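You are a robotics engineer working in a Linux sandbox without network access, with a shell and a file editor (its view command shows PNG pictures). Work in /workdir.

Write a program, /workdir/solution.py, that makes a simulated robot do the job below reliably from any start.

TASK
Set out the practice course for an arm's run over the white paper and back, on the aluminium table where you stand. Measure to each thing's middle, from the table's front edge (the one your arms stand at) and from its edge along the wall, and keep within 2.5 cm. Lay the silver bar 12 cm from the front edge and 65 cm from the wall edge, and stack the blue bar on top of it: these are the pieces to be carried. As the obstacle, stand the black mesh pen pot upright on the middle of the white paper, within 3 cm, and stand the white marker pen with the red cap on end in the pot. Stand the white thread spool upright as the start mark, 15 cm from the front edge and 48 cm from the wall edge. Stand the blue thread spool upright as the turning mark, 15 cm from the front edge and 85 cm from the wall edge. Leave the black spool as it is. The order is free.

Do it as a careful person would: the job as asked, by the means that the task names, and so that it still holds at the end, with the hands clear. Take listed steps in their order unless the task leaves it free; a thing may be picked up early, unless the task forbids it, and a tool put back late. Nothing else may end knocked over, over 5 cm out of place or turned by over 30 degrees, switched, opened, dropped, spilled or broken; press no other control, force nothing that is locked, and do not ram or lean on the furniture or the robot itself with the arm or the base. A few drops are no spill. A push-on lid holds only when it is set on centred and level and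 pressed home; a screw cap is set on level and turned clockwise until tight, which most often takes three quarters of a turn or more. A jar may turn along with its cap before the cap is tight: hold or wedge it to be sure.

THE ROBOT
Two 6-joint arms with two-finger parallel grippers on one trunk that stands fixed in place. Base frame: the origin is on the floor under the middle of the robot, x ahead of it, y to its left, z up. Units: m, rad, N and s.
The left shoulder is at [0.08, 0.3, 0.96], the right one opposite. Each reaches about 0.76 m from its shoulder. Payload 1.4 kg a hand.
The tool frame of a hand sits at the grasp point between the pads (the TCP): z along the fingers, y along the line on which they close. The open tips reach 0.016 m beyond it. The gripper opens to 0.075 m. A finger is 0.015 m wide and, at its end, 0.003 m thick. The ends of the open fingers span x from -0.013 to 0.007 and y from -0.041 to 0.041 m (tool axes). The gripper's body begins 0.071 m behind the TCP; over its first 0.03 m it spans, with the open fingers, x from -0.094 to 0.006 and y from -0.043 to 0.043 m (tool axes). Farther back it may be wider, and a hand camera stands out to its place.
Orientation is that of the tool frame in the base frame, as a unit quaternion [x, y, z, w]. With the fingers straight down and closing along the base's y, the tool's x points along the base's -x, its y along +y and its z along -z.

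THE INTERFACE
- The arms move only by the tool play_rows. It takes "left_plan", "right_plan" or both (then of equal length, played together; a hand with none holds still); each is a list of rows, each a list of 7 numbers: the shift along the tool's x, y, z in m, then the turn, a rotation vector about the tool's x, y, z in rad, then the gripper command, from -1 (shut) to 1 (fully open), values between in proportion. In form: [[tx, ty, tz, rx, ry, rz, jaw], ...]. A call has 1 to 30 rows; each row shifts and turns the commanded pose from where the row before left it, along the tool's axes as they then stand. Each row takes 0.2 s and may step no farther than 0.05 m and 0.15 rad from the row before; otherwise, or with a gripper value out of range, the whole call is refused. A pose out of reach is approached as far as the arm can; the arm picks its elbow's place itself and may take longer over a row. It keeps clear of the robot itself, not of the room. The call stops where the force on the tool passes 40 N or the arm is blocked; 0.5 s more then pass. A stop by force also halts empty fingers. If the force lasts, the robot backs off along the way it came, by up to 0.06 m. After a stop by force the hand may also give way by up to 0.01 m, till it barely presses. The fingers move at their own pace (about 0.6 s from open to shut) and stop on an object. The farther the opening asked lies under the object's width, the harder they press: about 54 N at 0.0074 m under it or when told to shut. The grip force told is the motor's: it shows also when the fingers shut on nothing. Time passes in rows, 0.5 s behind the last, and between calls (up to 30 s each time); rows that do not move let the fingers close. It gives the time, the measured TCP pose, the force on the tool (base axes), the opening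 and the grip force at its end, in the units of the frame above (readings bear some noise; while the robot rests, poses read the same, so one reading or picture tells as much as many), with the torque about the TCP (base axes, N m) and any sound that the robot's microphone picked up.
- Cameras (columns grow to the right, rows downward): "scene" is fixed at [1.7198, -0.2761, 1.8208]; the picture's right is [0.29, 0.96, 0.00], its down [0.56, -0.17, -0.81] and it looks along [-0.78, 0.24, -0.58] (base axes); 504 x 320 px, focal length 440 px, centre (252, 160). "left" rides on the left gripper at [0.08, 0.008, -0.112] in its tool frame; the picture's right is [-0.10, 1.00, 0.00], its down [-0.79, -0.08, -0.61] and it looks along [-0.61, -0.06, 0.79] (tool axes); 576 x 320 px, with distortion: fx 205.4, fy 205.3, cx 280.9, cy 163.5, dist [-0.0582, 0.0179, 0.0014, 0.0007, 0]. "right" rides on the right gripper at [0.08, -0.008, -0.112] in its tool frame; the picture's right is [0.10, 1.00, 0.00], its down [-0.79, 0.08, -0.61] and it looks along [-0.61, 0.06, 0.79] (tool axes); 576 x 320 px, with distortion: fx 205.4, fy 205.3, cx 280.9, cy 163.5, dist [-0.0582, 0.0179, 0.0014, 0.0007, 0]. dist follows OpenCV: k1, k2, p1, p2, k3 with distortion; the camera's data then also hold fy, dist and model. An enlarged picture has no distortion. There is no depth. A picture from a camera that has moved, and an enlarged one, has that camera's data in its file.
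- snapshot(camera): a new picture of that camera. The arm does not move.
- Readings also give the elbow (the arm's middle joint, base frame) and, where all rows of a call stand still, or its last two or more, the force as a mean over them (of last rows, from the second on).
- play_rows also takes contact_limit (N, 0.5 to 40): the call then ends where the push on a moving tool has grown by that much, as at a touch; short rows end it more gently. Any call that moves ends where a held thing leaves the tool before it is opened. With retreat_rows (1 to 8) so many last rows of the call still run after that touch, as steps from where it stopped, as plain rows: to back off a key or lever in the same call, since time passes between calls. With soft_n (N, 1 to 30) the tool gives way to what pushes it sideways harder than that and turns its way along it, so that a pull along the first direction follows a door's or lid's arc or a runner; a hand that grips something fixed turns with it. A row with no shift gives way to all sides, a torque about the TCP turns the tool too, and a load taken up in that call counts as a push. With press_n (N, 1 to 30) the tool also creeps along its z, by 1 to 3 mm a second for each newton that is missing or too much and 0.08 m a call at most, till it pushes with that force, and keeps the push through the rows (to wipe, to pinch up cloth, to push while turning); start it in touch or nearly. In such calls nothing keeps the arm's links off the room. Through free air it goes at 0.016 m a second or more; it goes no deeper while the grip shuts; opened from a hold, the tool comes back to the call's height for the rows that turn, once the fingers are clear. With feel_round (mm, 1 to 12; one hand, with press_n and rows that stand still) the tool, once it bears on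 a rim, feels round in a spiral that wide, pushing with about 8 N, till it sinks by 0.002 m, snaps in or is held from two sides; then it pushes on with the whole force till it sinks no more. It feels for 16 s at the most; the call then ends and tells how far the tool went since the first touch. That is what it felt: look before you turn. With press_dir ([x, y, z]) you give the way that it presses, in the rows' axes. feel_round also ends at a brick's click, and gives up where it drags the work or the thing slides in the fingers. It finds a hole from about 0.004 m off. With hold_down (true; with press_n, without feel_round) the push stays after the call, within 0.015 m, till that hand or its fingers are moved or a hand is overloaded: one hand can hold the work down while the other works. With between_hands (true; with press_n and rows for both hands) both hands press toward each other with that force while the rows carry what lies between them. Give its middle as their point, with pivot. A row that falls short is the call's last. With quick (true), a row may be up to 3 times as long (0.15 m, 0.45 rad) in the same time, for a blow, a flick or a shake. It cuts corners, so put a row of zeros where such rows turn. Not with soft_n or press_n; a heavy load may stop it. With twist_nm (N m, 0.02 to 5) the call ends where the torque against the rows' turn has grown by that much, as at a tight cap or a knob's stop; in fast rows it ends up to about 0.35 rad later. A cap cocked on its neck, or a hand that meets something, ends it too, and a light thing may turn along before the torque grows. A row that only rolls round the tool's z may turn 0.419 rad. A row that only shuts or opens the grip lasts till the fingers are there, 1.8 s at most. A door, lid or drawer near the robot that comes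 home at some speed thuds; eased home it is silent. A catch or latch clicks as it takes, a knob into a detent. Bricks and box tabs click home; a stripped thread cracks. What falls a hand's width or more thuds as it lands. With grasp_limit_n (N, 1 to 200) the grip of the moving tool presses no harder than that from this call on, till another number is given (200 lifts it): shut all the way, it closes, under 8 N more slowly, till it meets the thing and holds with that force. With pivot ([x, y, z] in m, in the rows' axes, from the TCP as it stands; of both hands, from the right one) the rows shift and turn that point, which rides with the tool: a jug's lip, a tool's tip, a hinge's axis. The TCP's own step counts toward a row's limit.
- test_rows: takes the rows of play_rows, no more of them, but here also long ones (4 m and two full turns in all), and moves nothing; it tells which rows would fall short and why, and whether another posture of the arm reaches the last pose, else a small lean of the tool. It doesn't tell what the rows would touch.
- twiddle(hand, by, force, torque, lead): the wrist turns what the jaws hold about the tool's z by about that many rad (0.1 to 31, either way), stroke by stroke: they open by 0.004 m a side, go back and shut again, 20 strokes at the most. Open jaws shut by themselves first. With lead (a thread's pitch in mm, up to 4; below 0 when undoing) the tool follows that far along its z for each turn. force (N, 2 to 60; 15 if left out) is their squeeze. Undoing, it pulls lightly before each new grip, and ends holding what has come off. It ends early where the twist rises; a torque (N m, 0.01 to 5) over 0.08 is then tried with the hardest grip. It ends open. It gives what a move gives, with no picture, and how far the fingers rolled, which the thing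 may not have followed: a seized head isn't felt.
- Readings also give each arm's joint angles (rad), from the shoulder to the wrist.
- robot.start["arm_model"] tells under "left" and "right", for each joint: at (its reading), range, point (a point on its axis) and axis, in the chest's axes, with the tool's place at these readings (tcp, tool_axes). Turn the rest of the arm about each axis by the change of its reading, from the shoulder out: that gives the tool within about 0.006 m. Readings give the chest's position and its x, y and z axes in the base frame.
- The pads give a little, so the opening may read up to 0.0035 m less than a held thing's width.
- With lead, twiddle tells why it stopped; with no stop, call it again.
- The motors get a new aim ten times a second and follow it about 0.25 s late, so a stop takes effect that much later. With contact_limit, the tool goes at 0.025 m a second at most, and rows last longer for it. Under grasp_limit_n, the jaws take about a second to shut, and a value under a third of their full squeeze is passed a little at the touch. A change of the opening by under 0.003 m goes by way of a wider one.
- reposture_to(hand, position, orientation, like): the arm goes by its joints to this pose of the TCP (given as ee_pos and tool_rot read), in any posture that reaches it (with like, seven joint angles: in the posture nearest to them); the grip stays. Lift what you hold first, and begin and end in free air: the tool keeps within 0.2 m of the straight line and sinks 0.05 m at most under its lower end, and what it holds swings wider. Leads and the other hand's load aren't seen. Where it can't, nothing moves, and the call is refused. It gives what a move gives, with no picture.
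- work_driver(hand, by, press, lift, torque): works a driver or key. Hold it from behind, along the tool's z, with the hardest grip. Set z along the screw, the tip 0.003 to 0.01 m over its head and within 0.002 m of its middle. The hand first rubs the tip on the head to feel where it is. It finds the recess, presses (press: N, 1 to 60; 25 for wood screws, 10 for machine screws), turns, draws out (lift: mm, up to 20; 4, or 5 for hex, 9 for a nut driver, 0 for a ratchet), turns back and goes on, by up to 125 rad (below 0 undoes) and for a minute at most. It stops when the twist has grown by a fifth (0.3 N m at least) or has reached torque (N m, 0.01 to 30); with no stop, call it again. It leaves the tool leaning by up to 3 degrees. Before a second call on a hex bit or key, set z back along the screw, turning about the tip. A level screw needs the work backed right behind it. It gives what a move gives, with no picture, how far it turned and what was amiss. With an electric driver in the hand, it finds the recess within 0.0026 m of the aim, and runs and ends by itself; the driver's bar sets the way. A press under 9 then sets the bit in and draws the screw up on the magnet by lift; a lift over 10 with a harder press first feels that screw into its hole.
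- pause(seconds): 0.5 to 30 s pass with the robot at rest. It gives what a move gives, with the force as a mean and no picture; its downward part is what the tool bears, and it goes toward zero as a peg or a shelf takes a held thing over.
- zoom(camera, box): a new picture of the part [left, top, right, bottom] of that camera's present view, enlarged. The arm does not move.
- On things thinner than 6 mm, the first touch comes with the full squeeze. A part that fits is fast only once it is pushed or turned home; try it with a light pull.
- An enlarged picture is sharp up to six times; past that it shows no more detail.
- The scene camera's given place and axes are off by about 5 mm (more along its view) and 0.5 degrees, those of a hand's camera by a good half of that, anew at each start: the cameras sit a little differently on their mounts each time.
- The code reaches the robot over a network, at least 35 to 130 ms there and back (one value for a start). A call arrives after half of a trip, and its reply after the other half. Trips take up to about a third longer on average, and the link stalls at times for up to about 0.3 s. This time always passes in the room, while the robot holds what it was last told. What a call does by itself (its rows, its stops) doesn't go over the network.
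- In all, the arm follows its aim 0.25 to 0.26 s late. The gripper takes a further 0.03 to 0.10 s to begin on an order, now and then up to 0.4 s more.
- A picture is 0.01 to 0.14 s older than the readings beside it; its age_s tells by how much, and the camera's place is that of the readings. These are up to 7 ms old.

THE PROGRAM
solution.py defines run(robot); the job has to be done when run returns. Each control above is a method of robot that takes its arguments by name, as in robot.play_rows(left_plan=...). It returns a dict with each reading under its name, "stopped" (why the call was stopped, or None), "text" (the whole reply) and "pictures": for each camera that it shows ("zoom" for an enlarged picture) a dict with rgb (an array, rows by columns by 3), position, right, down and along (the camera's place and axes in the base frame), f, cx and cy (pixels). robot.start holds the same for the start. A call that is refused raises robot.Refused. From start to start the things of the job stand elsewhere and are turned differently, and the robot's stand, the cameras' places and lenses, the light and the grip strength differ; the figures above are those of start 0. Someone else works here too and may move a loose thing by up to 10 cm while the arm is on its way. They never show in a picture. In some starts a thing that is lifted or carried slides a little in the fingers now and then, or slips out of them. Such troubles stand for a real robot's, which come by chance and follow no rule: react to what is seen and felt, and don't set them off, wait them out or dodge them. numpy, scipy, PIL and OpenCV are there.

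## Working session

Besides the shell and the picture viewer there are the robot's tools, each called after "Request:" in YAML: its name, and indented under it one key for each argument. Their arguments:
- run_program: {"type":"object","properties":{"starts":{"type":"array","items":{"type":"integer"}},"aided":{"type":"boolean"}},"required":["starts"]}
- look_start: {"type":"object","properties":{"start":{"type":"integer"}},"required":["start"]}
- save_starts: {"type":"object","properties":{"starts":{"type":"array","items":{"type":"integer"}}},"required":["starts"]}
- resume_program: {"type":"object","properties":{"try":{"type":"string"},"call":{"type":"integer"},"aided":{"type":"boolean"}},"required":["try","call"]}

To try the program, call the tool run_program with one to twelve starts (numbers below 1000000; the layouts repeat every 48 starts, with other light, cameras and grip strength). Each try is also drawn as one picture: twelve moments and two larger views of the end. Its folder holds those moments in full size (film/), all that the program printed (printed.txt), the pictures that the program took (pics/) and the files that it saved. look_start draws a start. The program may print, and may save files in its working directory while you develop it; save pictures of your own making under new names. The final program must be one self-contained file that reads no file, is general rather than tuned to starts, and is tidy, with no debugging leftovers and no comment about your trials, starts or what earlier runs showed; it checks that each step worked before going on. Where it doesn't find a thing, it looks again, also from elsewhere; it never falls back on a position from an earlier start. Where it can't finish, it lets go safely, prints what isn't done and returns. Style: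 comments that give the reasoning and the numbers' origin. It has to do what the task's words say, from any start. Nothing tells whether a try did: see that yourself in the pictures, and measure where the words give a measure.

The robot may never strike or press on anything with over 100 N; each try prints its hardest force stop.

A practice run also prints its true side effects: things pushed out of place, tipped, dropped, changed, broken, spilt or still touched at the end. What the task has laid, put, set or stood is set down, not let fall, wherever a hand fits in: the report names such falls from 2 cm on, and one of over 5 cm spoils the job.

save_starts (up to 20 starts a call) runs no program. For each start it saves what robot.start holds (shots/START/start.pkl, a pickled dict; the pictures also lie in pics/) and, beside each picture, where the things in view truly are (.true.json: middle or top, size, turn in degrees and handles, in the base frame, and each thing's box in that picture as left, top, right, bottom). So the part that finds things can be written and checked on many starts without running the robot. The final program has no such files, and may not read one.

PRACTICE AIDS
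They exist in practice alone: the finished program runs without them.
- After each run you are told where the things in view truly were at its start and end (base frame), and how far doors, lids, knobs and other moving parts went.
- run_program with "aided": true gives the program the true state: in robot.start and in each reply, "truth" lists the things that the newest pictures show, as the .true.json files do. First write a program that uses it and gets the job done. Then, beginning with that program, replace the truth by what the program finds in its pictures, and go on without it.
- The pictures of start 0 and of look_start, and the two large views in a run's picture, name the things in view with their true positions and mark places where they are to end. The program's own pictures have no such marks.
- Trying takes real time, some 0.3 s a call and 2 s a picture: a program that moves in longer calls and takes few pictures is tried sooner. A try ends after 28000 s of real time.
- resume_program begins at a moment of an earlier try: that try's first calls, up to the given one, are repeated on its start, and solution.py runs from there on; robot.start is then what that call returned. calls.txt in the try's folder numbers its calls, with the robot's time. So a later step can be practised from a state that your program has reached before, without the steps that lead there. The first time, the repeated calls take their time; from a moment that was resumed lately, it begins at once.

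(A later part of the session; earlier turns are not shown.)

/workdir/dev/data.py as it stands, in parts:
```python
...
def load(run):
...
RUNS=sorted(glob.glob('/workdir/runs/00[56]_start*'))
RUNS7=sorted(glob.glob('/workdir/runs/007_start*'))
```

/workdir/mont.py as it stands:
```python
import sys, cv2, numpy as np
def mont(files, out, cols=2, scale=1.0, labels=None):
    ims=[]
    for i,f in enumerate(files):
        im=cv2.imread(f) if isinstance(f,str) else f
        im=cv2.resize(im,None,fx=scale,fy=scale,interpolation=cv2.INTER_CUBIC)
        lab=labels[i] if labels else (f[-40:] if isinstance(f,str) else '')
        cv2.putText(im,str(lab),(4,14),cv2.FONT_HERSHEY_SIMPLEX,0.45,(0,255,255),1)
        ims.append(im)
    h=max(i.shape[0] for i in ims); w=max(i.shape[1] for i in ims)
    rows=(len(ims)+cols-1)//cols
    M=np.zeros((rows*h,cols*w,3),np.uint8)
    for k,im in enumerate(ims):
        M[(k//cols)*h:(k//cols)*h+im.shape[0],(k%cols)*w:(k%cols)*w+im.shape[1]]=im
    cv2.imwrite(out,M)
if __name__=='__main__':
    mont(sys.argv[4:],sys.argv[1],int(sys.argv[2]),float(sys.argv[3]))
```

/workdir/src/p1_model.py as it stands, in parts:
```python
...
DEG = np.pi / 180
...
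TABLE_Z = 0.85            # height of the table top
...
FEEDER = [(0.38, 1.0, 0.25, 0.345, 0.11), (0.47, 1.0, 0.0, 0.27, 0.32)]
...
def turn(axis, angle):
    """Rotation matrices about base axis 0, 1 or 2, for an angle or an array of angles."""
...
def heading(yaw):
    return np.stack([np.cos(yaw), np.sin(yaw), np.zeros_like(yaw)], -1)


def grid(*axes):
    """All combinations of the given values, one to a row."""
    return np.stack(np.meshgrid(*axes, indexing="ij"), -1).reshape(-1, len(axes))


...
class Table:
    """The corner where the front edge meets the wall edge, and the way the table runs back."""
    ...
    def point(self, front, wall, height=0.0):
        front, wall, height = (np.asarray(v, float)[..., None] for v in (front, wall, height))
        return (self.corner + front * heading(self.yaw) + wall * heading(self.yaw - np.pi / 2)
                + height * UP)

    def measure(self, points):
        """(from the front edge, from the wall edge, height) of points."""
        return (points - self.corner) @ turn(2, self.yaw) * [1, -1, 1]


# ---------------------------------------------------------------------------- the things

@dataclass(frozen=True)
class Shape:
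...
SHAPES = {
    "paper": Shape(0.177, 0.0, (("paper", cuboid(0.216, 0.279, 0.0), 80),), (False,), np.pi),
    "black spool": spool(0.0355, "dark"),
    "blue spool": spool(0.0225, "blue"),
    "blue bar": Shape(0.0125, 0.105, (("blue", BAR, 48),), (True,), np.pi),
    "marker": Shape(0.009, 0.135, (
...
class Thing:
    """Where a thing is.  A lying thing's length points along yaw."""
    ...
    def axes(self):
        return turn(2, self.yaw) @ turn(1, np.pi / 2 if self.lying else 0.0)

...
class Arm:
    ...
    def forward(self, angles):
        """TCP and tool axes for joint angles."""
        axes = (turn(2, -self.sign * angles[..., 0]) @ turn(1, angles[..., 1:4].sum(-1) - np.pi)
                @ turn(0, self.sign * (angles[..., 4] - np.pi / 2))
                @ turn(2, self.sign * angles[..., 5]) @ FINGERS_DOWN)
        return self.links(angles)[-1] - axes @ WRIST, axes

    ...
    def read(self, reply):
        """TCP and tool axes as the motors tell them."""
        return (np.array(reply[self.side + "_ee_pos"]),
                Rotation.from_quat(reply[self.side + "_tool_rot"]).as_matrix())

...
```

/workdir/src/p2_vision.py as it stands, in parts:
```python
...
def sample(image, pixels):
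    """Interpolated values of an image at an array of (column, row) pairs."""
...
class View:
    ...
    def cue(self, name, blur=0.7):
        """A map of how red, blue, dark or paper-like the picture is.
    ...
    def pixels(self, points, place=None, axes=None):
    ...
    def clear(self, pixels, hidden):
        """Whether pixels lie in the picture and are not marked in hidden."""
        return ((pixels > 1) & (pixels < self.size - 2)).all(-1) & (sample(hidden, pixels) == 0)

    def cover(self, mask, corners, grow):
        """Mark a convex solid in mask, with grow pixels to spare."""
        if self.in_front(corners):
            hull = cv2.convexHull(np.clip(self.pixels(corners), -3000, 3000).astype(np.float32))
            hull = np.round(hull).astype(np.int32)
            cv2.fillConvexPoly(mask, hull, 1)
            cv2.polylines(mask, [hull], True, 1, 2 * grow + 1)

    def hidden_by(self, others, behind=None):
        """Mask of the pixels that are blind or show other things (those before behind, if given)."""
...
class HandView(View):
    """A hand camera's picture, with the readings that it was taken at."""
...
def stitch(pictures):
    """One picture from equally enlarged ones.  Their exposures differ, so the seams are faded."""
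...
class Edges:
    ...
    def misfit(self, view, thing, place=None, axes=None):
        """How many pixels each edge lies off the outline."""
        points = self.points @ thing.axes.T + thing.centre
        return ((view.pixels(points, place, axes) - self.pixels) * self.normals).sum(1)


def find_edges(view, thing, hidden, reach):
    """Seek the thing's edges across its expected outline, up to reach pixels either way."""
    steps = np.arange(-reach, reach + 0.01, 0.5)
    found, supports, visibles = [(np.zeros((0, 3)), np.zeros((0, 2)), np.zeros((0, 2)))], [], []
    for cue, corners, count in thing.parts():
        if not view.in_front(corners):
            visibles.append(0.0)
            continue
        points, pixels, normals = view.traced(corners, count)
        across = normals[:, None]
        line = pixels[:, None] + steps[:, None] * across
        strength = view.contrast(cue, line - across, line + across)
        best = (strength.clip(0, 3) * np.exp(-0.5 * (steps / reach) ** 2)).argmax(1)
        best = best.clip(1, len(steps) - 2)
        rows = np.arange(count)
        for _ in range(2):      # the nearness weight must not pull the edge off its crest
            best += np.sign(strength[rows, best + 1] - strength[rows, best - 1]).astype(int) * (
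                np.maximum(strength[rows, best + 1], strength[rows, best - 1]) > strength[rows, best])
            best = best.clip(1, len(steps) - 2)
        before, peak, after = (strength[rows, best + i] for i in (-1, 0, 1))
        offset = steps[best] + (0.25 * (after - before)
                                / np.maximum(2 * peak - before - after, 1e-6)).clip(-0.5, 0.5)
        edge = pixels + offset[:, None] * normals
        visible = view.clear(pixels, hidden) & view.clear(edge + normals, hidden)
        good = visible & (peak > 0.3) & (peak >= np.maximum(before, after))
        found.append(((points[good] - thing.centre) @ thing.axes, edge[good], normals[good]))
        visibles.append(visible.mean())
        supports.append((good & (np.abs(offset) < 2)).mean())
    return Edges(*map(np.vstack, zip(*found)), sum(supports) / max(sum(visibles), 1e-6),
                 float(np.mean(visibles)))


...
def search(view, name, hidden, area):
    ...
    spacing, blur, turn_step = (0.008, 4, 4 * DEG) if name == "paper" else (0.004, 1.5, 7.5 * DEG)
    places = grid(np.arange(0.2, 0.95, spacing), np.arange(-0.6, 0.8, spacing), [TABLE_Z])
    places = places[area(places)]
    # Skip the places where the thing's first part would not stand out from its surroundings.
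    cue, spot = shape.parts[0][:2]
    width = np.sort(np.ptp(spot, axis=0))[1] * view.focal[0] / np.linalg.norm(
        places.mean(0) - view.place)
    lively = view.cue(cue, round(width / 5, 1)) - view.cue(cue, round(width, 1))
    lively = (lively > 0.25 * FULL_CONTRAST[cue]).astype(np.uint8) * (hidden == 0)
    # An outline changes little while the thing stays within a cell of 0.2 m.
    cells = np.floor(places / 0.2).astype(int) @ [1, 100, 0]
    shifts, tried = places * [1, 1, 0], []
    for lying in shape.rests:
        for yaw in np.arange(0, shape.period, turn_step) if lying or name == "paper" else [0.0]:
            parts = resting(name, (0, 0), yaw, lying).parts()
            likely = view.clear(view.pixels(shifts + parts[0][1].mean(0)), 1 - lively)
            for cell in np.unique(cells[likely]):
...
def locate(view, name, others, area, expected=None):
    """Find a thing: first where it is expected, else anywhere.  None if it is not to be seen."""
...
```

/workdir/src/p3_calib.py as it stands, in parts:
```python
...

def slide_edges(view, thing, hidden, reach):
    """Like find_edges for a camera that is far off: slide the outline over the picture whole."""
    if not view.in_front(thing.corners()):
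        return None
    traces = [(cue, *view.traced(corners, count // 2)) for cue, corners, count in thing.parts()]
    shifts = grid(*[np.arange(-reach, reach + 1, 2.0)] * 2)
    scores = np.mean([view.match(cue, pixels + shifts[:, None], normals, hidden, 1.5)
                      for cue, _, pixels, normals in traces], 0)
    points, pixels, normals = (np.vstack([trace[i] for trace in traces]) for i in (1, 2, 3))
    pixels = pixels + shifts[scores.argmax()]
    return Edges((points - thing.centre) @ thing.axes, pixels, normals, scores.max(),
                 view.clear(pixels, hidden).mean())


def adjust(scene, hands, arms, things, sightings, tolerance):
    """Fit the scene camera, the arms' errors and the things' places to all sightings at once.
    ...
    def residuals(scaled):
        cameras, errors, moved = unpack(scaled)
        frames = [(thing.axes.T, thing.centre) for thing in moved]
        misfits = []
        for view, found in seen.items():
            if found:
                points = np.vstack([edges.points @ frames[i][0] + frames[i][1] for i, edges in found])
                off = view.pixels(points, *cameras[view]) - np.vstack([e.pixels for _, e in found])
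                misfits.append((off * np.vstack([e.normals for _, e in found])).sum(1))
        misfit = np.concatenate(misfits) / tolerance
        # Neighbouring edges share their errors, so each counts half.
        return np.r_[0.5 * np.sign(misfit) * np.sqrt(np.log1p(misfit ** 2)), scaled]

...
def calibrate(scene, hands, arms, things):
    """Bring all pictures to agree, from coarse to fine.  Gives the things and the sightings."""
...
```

View /workdir/view/a.png

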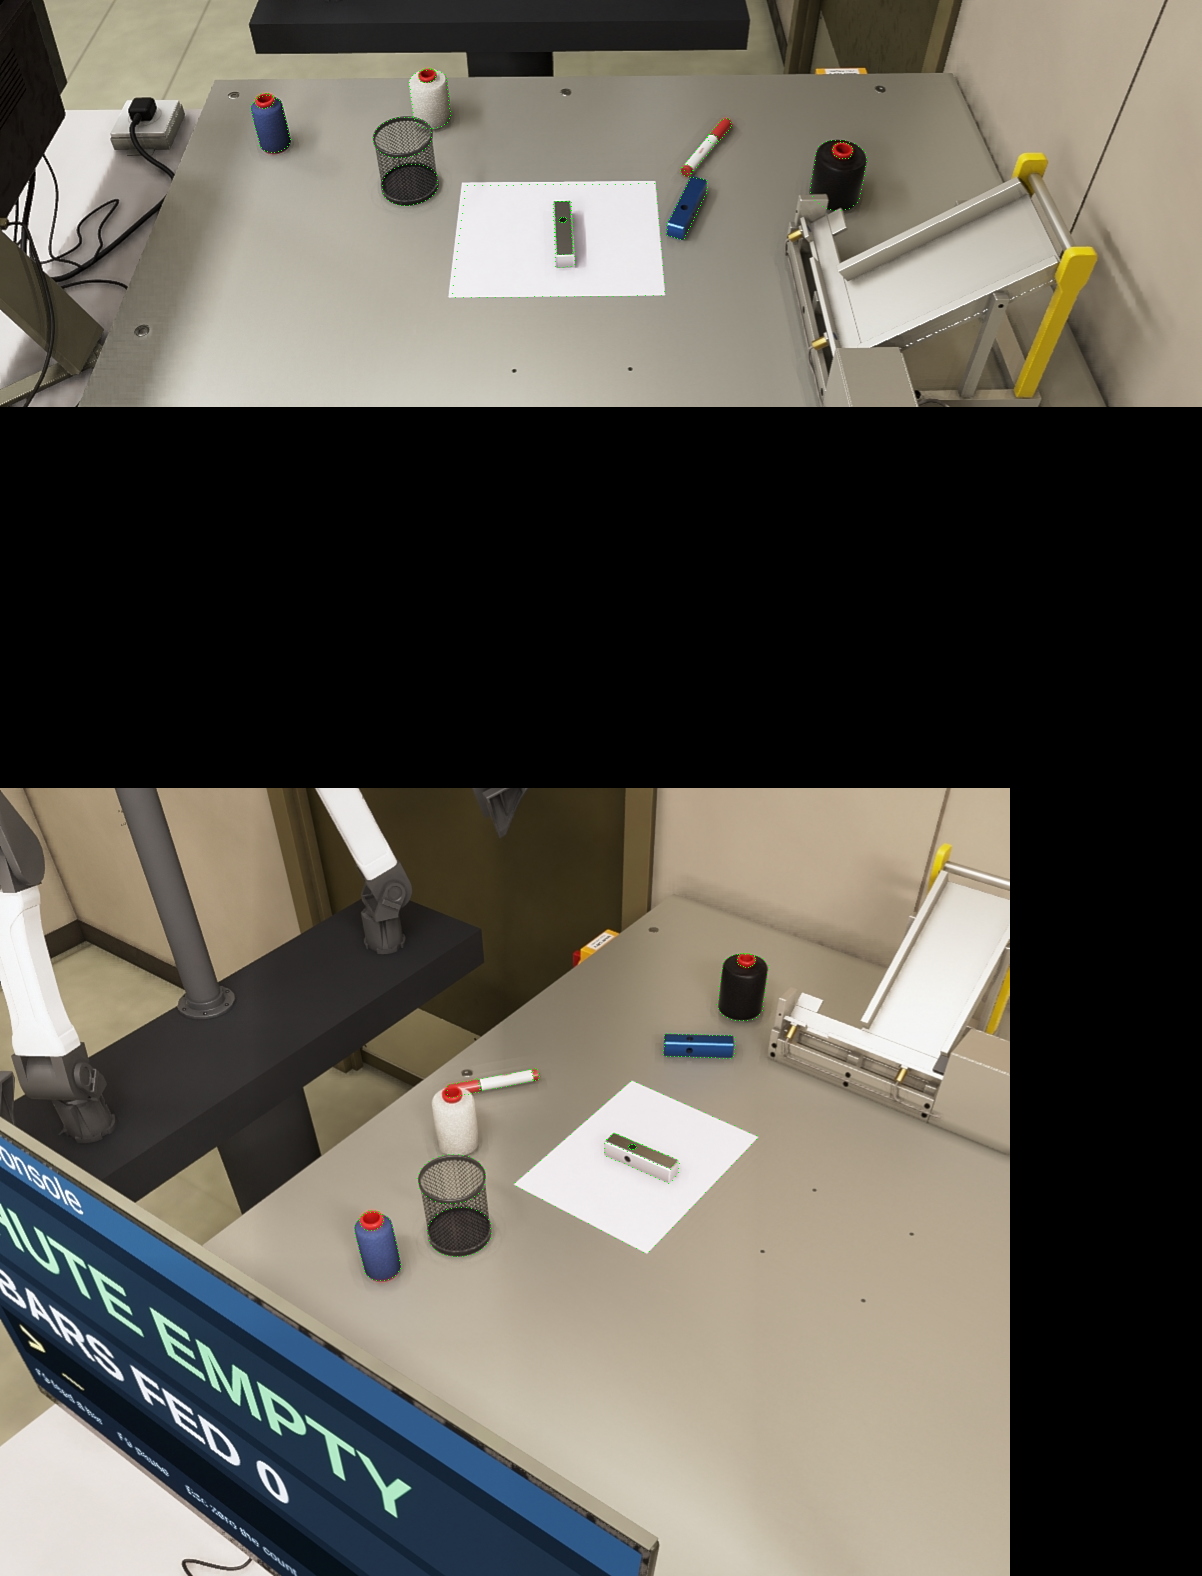

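```bash
cd /workdir && python3 - <<'E'
s=open('src/p2_vision.py').read()
s=s.replace(".astype(np.uint8) * (hidden == 0)",".astype(np.uint8) * (view.blind == 0)")
s=s.replace('''    steps = np.arange(-reach, reach + 0.01, 0.5)
    found, supports''','''    found, supports''')
s=s.replace('''        across = normals[:, None]
''','''        # A camera's error changes an outline's size by up to 3 %, which counts on large ones.
        slack = 0.015 * np.ptp(pixels, axis=0).clip(0, 200).mean()
        steps = np.arange(-reach - slack, reach + slack, 0.5)
        across = normals[:, None]
''')
s=s.replace("np.exp(-0.5 * (steps / reach) ** 2)","np.exp(-0.5 * (steps / steps[0]) ** 2)")
s=s.replace("(np.abs(offset) < 2)","(np.abs(offset) < 1.5 + slack)")
open('src/p2_vision.py','w').write(s)
s=open('src/p3_calib.py').read()
s=s.replace('''        return np.r_[0.5 * np.sign(misfit) * np.sqrt(np.log1p(misfit ** 2)), scaled]''','''        # The joints' errors largely cancel at the fingertips, which are only millimetres off.
        tips = [arm.forward(MID_REACH + errors[arm][0])[0] - arm.forward(MID_REACH)[0] for arm in arms]
        return np.r_[W[0] * np.sign(misfit) * np.sqrt(np.log1p(misfit ** 2)),
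                     np.ravel(tips) / W[1], scaled]''')
s=s.replace("def slide_edges","W=[.5,.006]\nMID_REACH = np.array([0.0, 0.6, 1.5, 1.0, np.pi / 2, 0.0])\n\n\ndef slide_edges",1)
open('src/p3_calib.py','w').write(s)
E
cd dev && cat > t5.py <<'E'
from data import *
def rigid(A,B):
    a,b=A-A.mean(0),B-B.mean(0); th=np.arctan2((a[:,0]*b[:,1]-a[:,1]*b[:,0]).sum(),(a*b).sum()); R=turn(2,th)[:2,:2]
    return th,(a@R.T*b).sum()/(b*b).sum()-1
out={}
for run in RUNS7[int(sys.argv[1])::2]:
    tiles,close,hands,T,arms=load(run); v=stitch(tiles); line=run[-7:]; t0=time.time()
    area=lambda P:(P[:,0]>.3)&(P[:,0]<.85)&(P[:,1]>-.5)&(P[:,1]<.6)
    found={}; l2=line
    for n in SHAPES:
        w,t=locate(v,n,list(found.values()),area); l2+=f' {n[:7]} {w:.2f}'
        if t: found[n]=t
    print(l2,f'{time.time()-t0:.1f}s'); pickle.dump({n:(t.name,t.centre,t.yaw,t.lying) for n,t in found.items()},open(run+'/found.pkl','wb'))
    H=[HandView(*h) for h in hands]; A=list(arms.values()); W[:]=[.2,.008]
    found,S=calibrate(v,H,A,found)
    for w in([.5,1],[.5,.006],[.25,.006],[.12,.006],[.06,.006],[.12,.003]):
        W[:]=w; f=adjust(v,H,A,found,S,1.2)
        P=np.array([f[n].centre[:2] for n in f]);Q=np.array([T[n].centre[:2] for n in f]); th,sc=rigid(P,Q)
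        out.setdefault(str(w),[]).append([np.degrees(th),100*sc,1000*np.abs(P-Q).max(),np.median(np.abs(np.concatenate([e.misfit(vw,f[n]) for vw,n,e in S])))])
for k,o in out.items(): print(k); print(np.array(o).T.round(2))
E
export OMP_NUM_THREADS=1; (python3 t5.py 0 > /tmp/o0 2>&1 &  python3 t5.py 1 > /tmp/o1 2>&1; wait); cat /tmp/o0 /tmp/o1
```

```text
_start0 paper 1.00 black s 0.71 blue sp 0.92 blue ba 0.81 marker 0.90 white s 0.90 pot 0.97 silver  0.98 20.6s
start13 paper 1.00 black s 0.90 blue sp 0.91 blue ba 1.00 marker 0.89 white s 0.98 pot 0.88 silver  0.97 19.9s
start16 paper 1.00 black s 0.75 blue sp 0.90 blue ba 1.00 marker 0.89 white s 0.89 pot 0.89 silver  0.90 17.4s
_start2 paper 1.00 black s 0.95 blue sp 0.92 blue ba 1.00 marker 0.91 white s 0.95 pot 0.94 silver  0.97 21.6s
_start5 paper 1.00 black s 0.78 blue sp 0.92 blue ba 1.00 marker 0.95 white s 0.94 pot 0.78 silver  0.97 25.8s
_start7 paper 0.95 black s 0.72 blue sp 0.91 blue ba 0.69 marker 0.86 white s 0.93 pot 1.00 silver  0.95 23.8s
[0.5, 1]
[[-0.15 -0.05  0.27  0.24  0.51  0.28]
 [-0.02  0.08  0.5  -0.15  0.6   0.05]
 [ 4.64  8.15  9.66  4.19 10.71  5.32]
 [ 0.45  0.44  0.47  0.47  0.44  0.51]]
[0.5, 0.006]
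[[-0.12  0.05  0.18  0.2   0.46  0.25]
 [ 0.02  0.12  0.45 -0.12  0.66  0.08]
 [ 4.56  6.72  8.05  3.57  9.94  4.78]
 [ 0.45  0.45  0.47  0.47  0.44  0.52]]
[0.25, 0.006]
[[-0.04  0.19  0.03  0.1   0.14  0.19]
 [ 0.18  0.19  0.71 -0.09  0.87  0.17]
 [ 4.16  4.    9.65  2.61  8.62  3.91]
 [ 0.5   0.48  0.49  0.5   0.48  0.54]]
[0.12, 0.006]
[[ 0.03  0.25 -0.04 -0.01 -0.19  0.15]
 [ 0.23  0.26  0.83 -0.1   1.17  0.22]
 [ 3.14  3.44 12.21  1.99 12.73  3.49]
 [ 0.57  0.58  0.59  0.54  0.56  0.57]]
[0.06, 0.006]
[[ 0.01  0.22 -0.02 -0.15 -0.48  0.06]
 [ 0.16  0.37  0.77 -0.13  1.36  0.18]
 [ 2.65  6.27 13.7   2.32 16.56  3.06]
 [ 0.67  0.71  0.69  0.68  0.71  0.64]]
[0.12, 0.003]
[[ 0.07  0.25 -0.07 -0.16 -0.32  0.03]
 [ 0.29  0.4   0.78 -0.02  1.29  0.24]
 [ 2.87  6.14 12.27  2.12 15.13  2.3 ]
 [ 0.58  0.61  0.59  0.56  0.58  0.59]]
start10 paper 1.00 black s 0.82 blue sp 0.91 blue ba 1.00 marker 0.90 white s 0.94 pot 0.85 silver  0.97 19.8s
start15 paper 1.00 black s 0.97 blue sp 0.92 blue ba 1.00 marker 0.99 white s 0.94 pot 0.83 silver  0.97 19.5s
start18 paper 1.00 black s 0.65 blue sp 0.92 blue ba 1.00 marker 0.92 white s 0.94 pot 0.96 silver  0.97 18.2s
_start4 paper 1.00 black s 0.78 blue sp 0.92 blue ba 1.00 marker 0.79 white s 0.94 pot 0.81 silver  0.96 19.0s
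_start6 paper 1.00 black s 0.85 blue sp 0.92 blue ba 1.00 marker 0.99 white s 0.97 pot 1.00 silver  0.91 29.3s
_start9 paper 1.00 black s 0.84 blue sp 0.91 blue ba 1.00 marker 0.81 white s 0.93 pot 0.99 silver  0.99 26.9s
[0.5, 1]
[[-0.58 -0.63 -0.21 -0.04  0.44  0.45]
 [ 0.12  0.01  0.16  0.09  0.32  0.04]
 [ 8.82 17.35  7.06  4.93 11.69  4.58]
 [ 0.5   0.47  0.42  0.44  0.44  0.45]]
[0.5, 0.006]
[[-0.38 -0.61 -0.18 -0.04  0.4   0.4 ]
 [ 0.16  0.11  0.19  0.07  0.25  0.01]
 [ 7.12 16.26  6.99  4.71 10.69  4.08]
 [ 0.49  0.47  0.43  0.44  0.45  0.45]]
[0.25, 0.006]
[[-0.15 -0.47 -0.04  0.01  0.32  0.26]
 [ 0.44  0.34  0.29  0.2   0.25  0.08]
 [ 6.7  13.3   5.82  4.51 10.13  3.68]
 [ 0.52  0.51  0.46  0.46  0.47  0.47]]
[0.12, 0.006]
[[ 0.04 -0.36  0.16  0.04  0.16  0.13]
 [ 0.67  0.52  0.34  0.29  0.18  0.1 ]
 [ 5.6  10.49  4.12  4.15  7.92  2.57]
 [ 0.61  0.6   0.53  0.52  0.52  0.55]]
[0.06, 0.006]
[[ 0.24 -0.21  0.12  0.08 -0.01  0.15]
 [ 0.73  0.53  0.32  0.28  0.11  0.11]
 [ 4.88  7.78  3.57  3.46  4.22  2.44]
 [ 0.78  0.86  0.69  0.58  0.63  0.73]]
[0.12, 0.003]
[[ 0.26 -0.23  0.23  0.02 -0.   -0.01]
 [ 0.74  0.65  0.35  0.18  0.05 -0.02]
 [ 5.15  7.42  3.26  2.74  4.53  1.63]
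 [ 0.64  0.64  0.54  0.52  0.55  0.58]]
```

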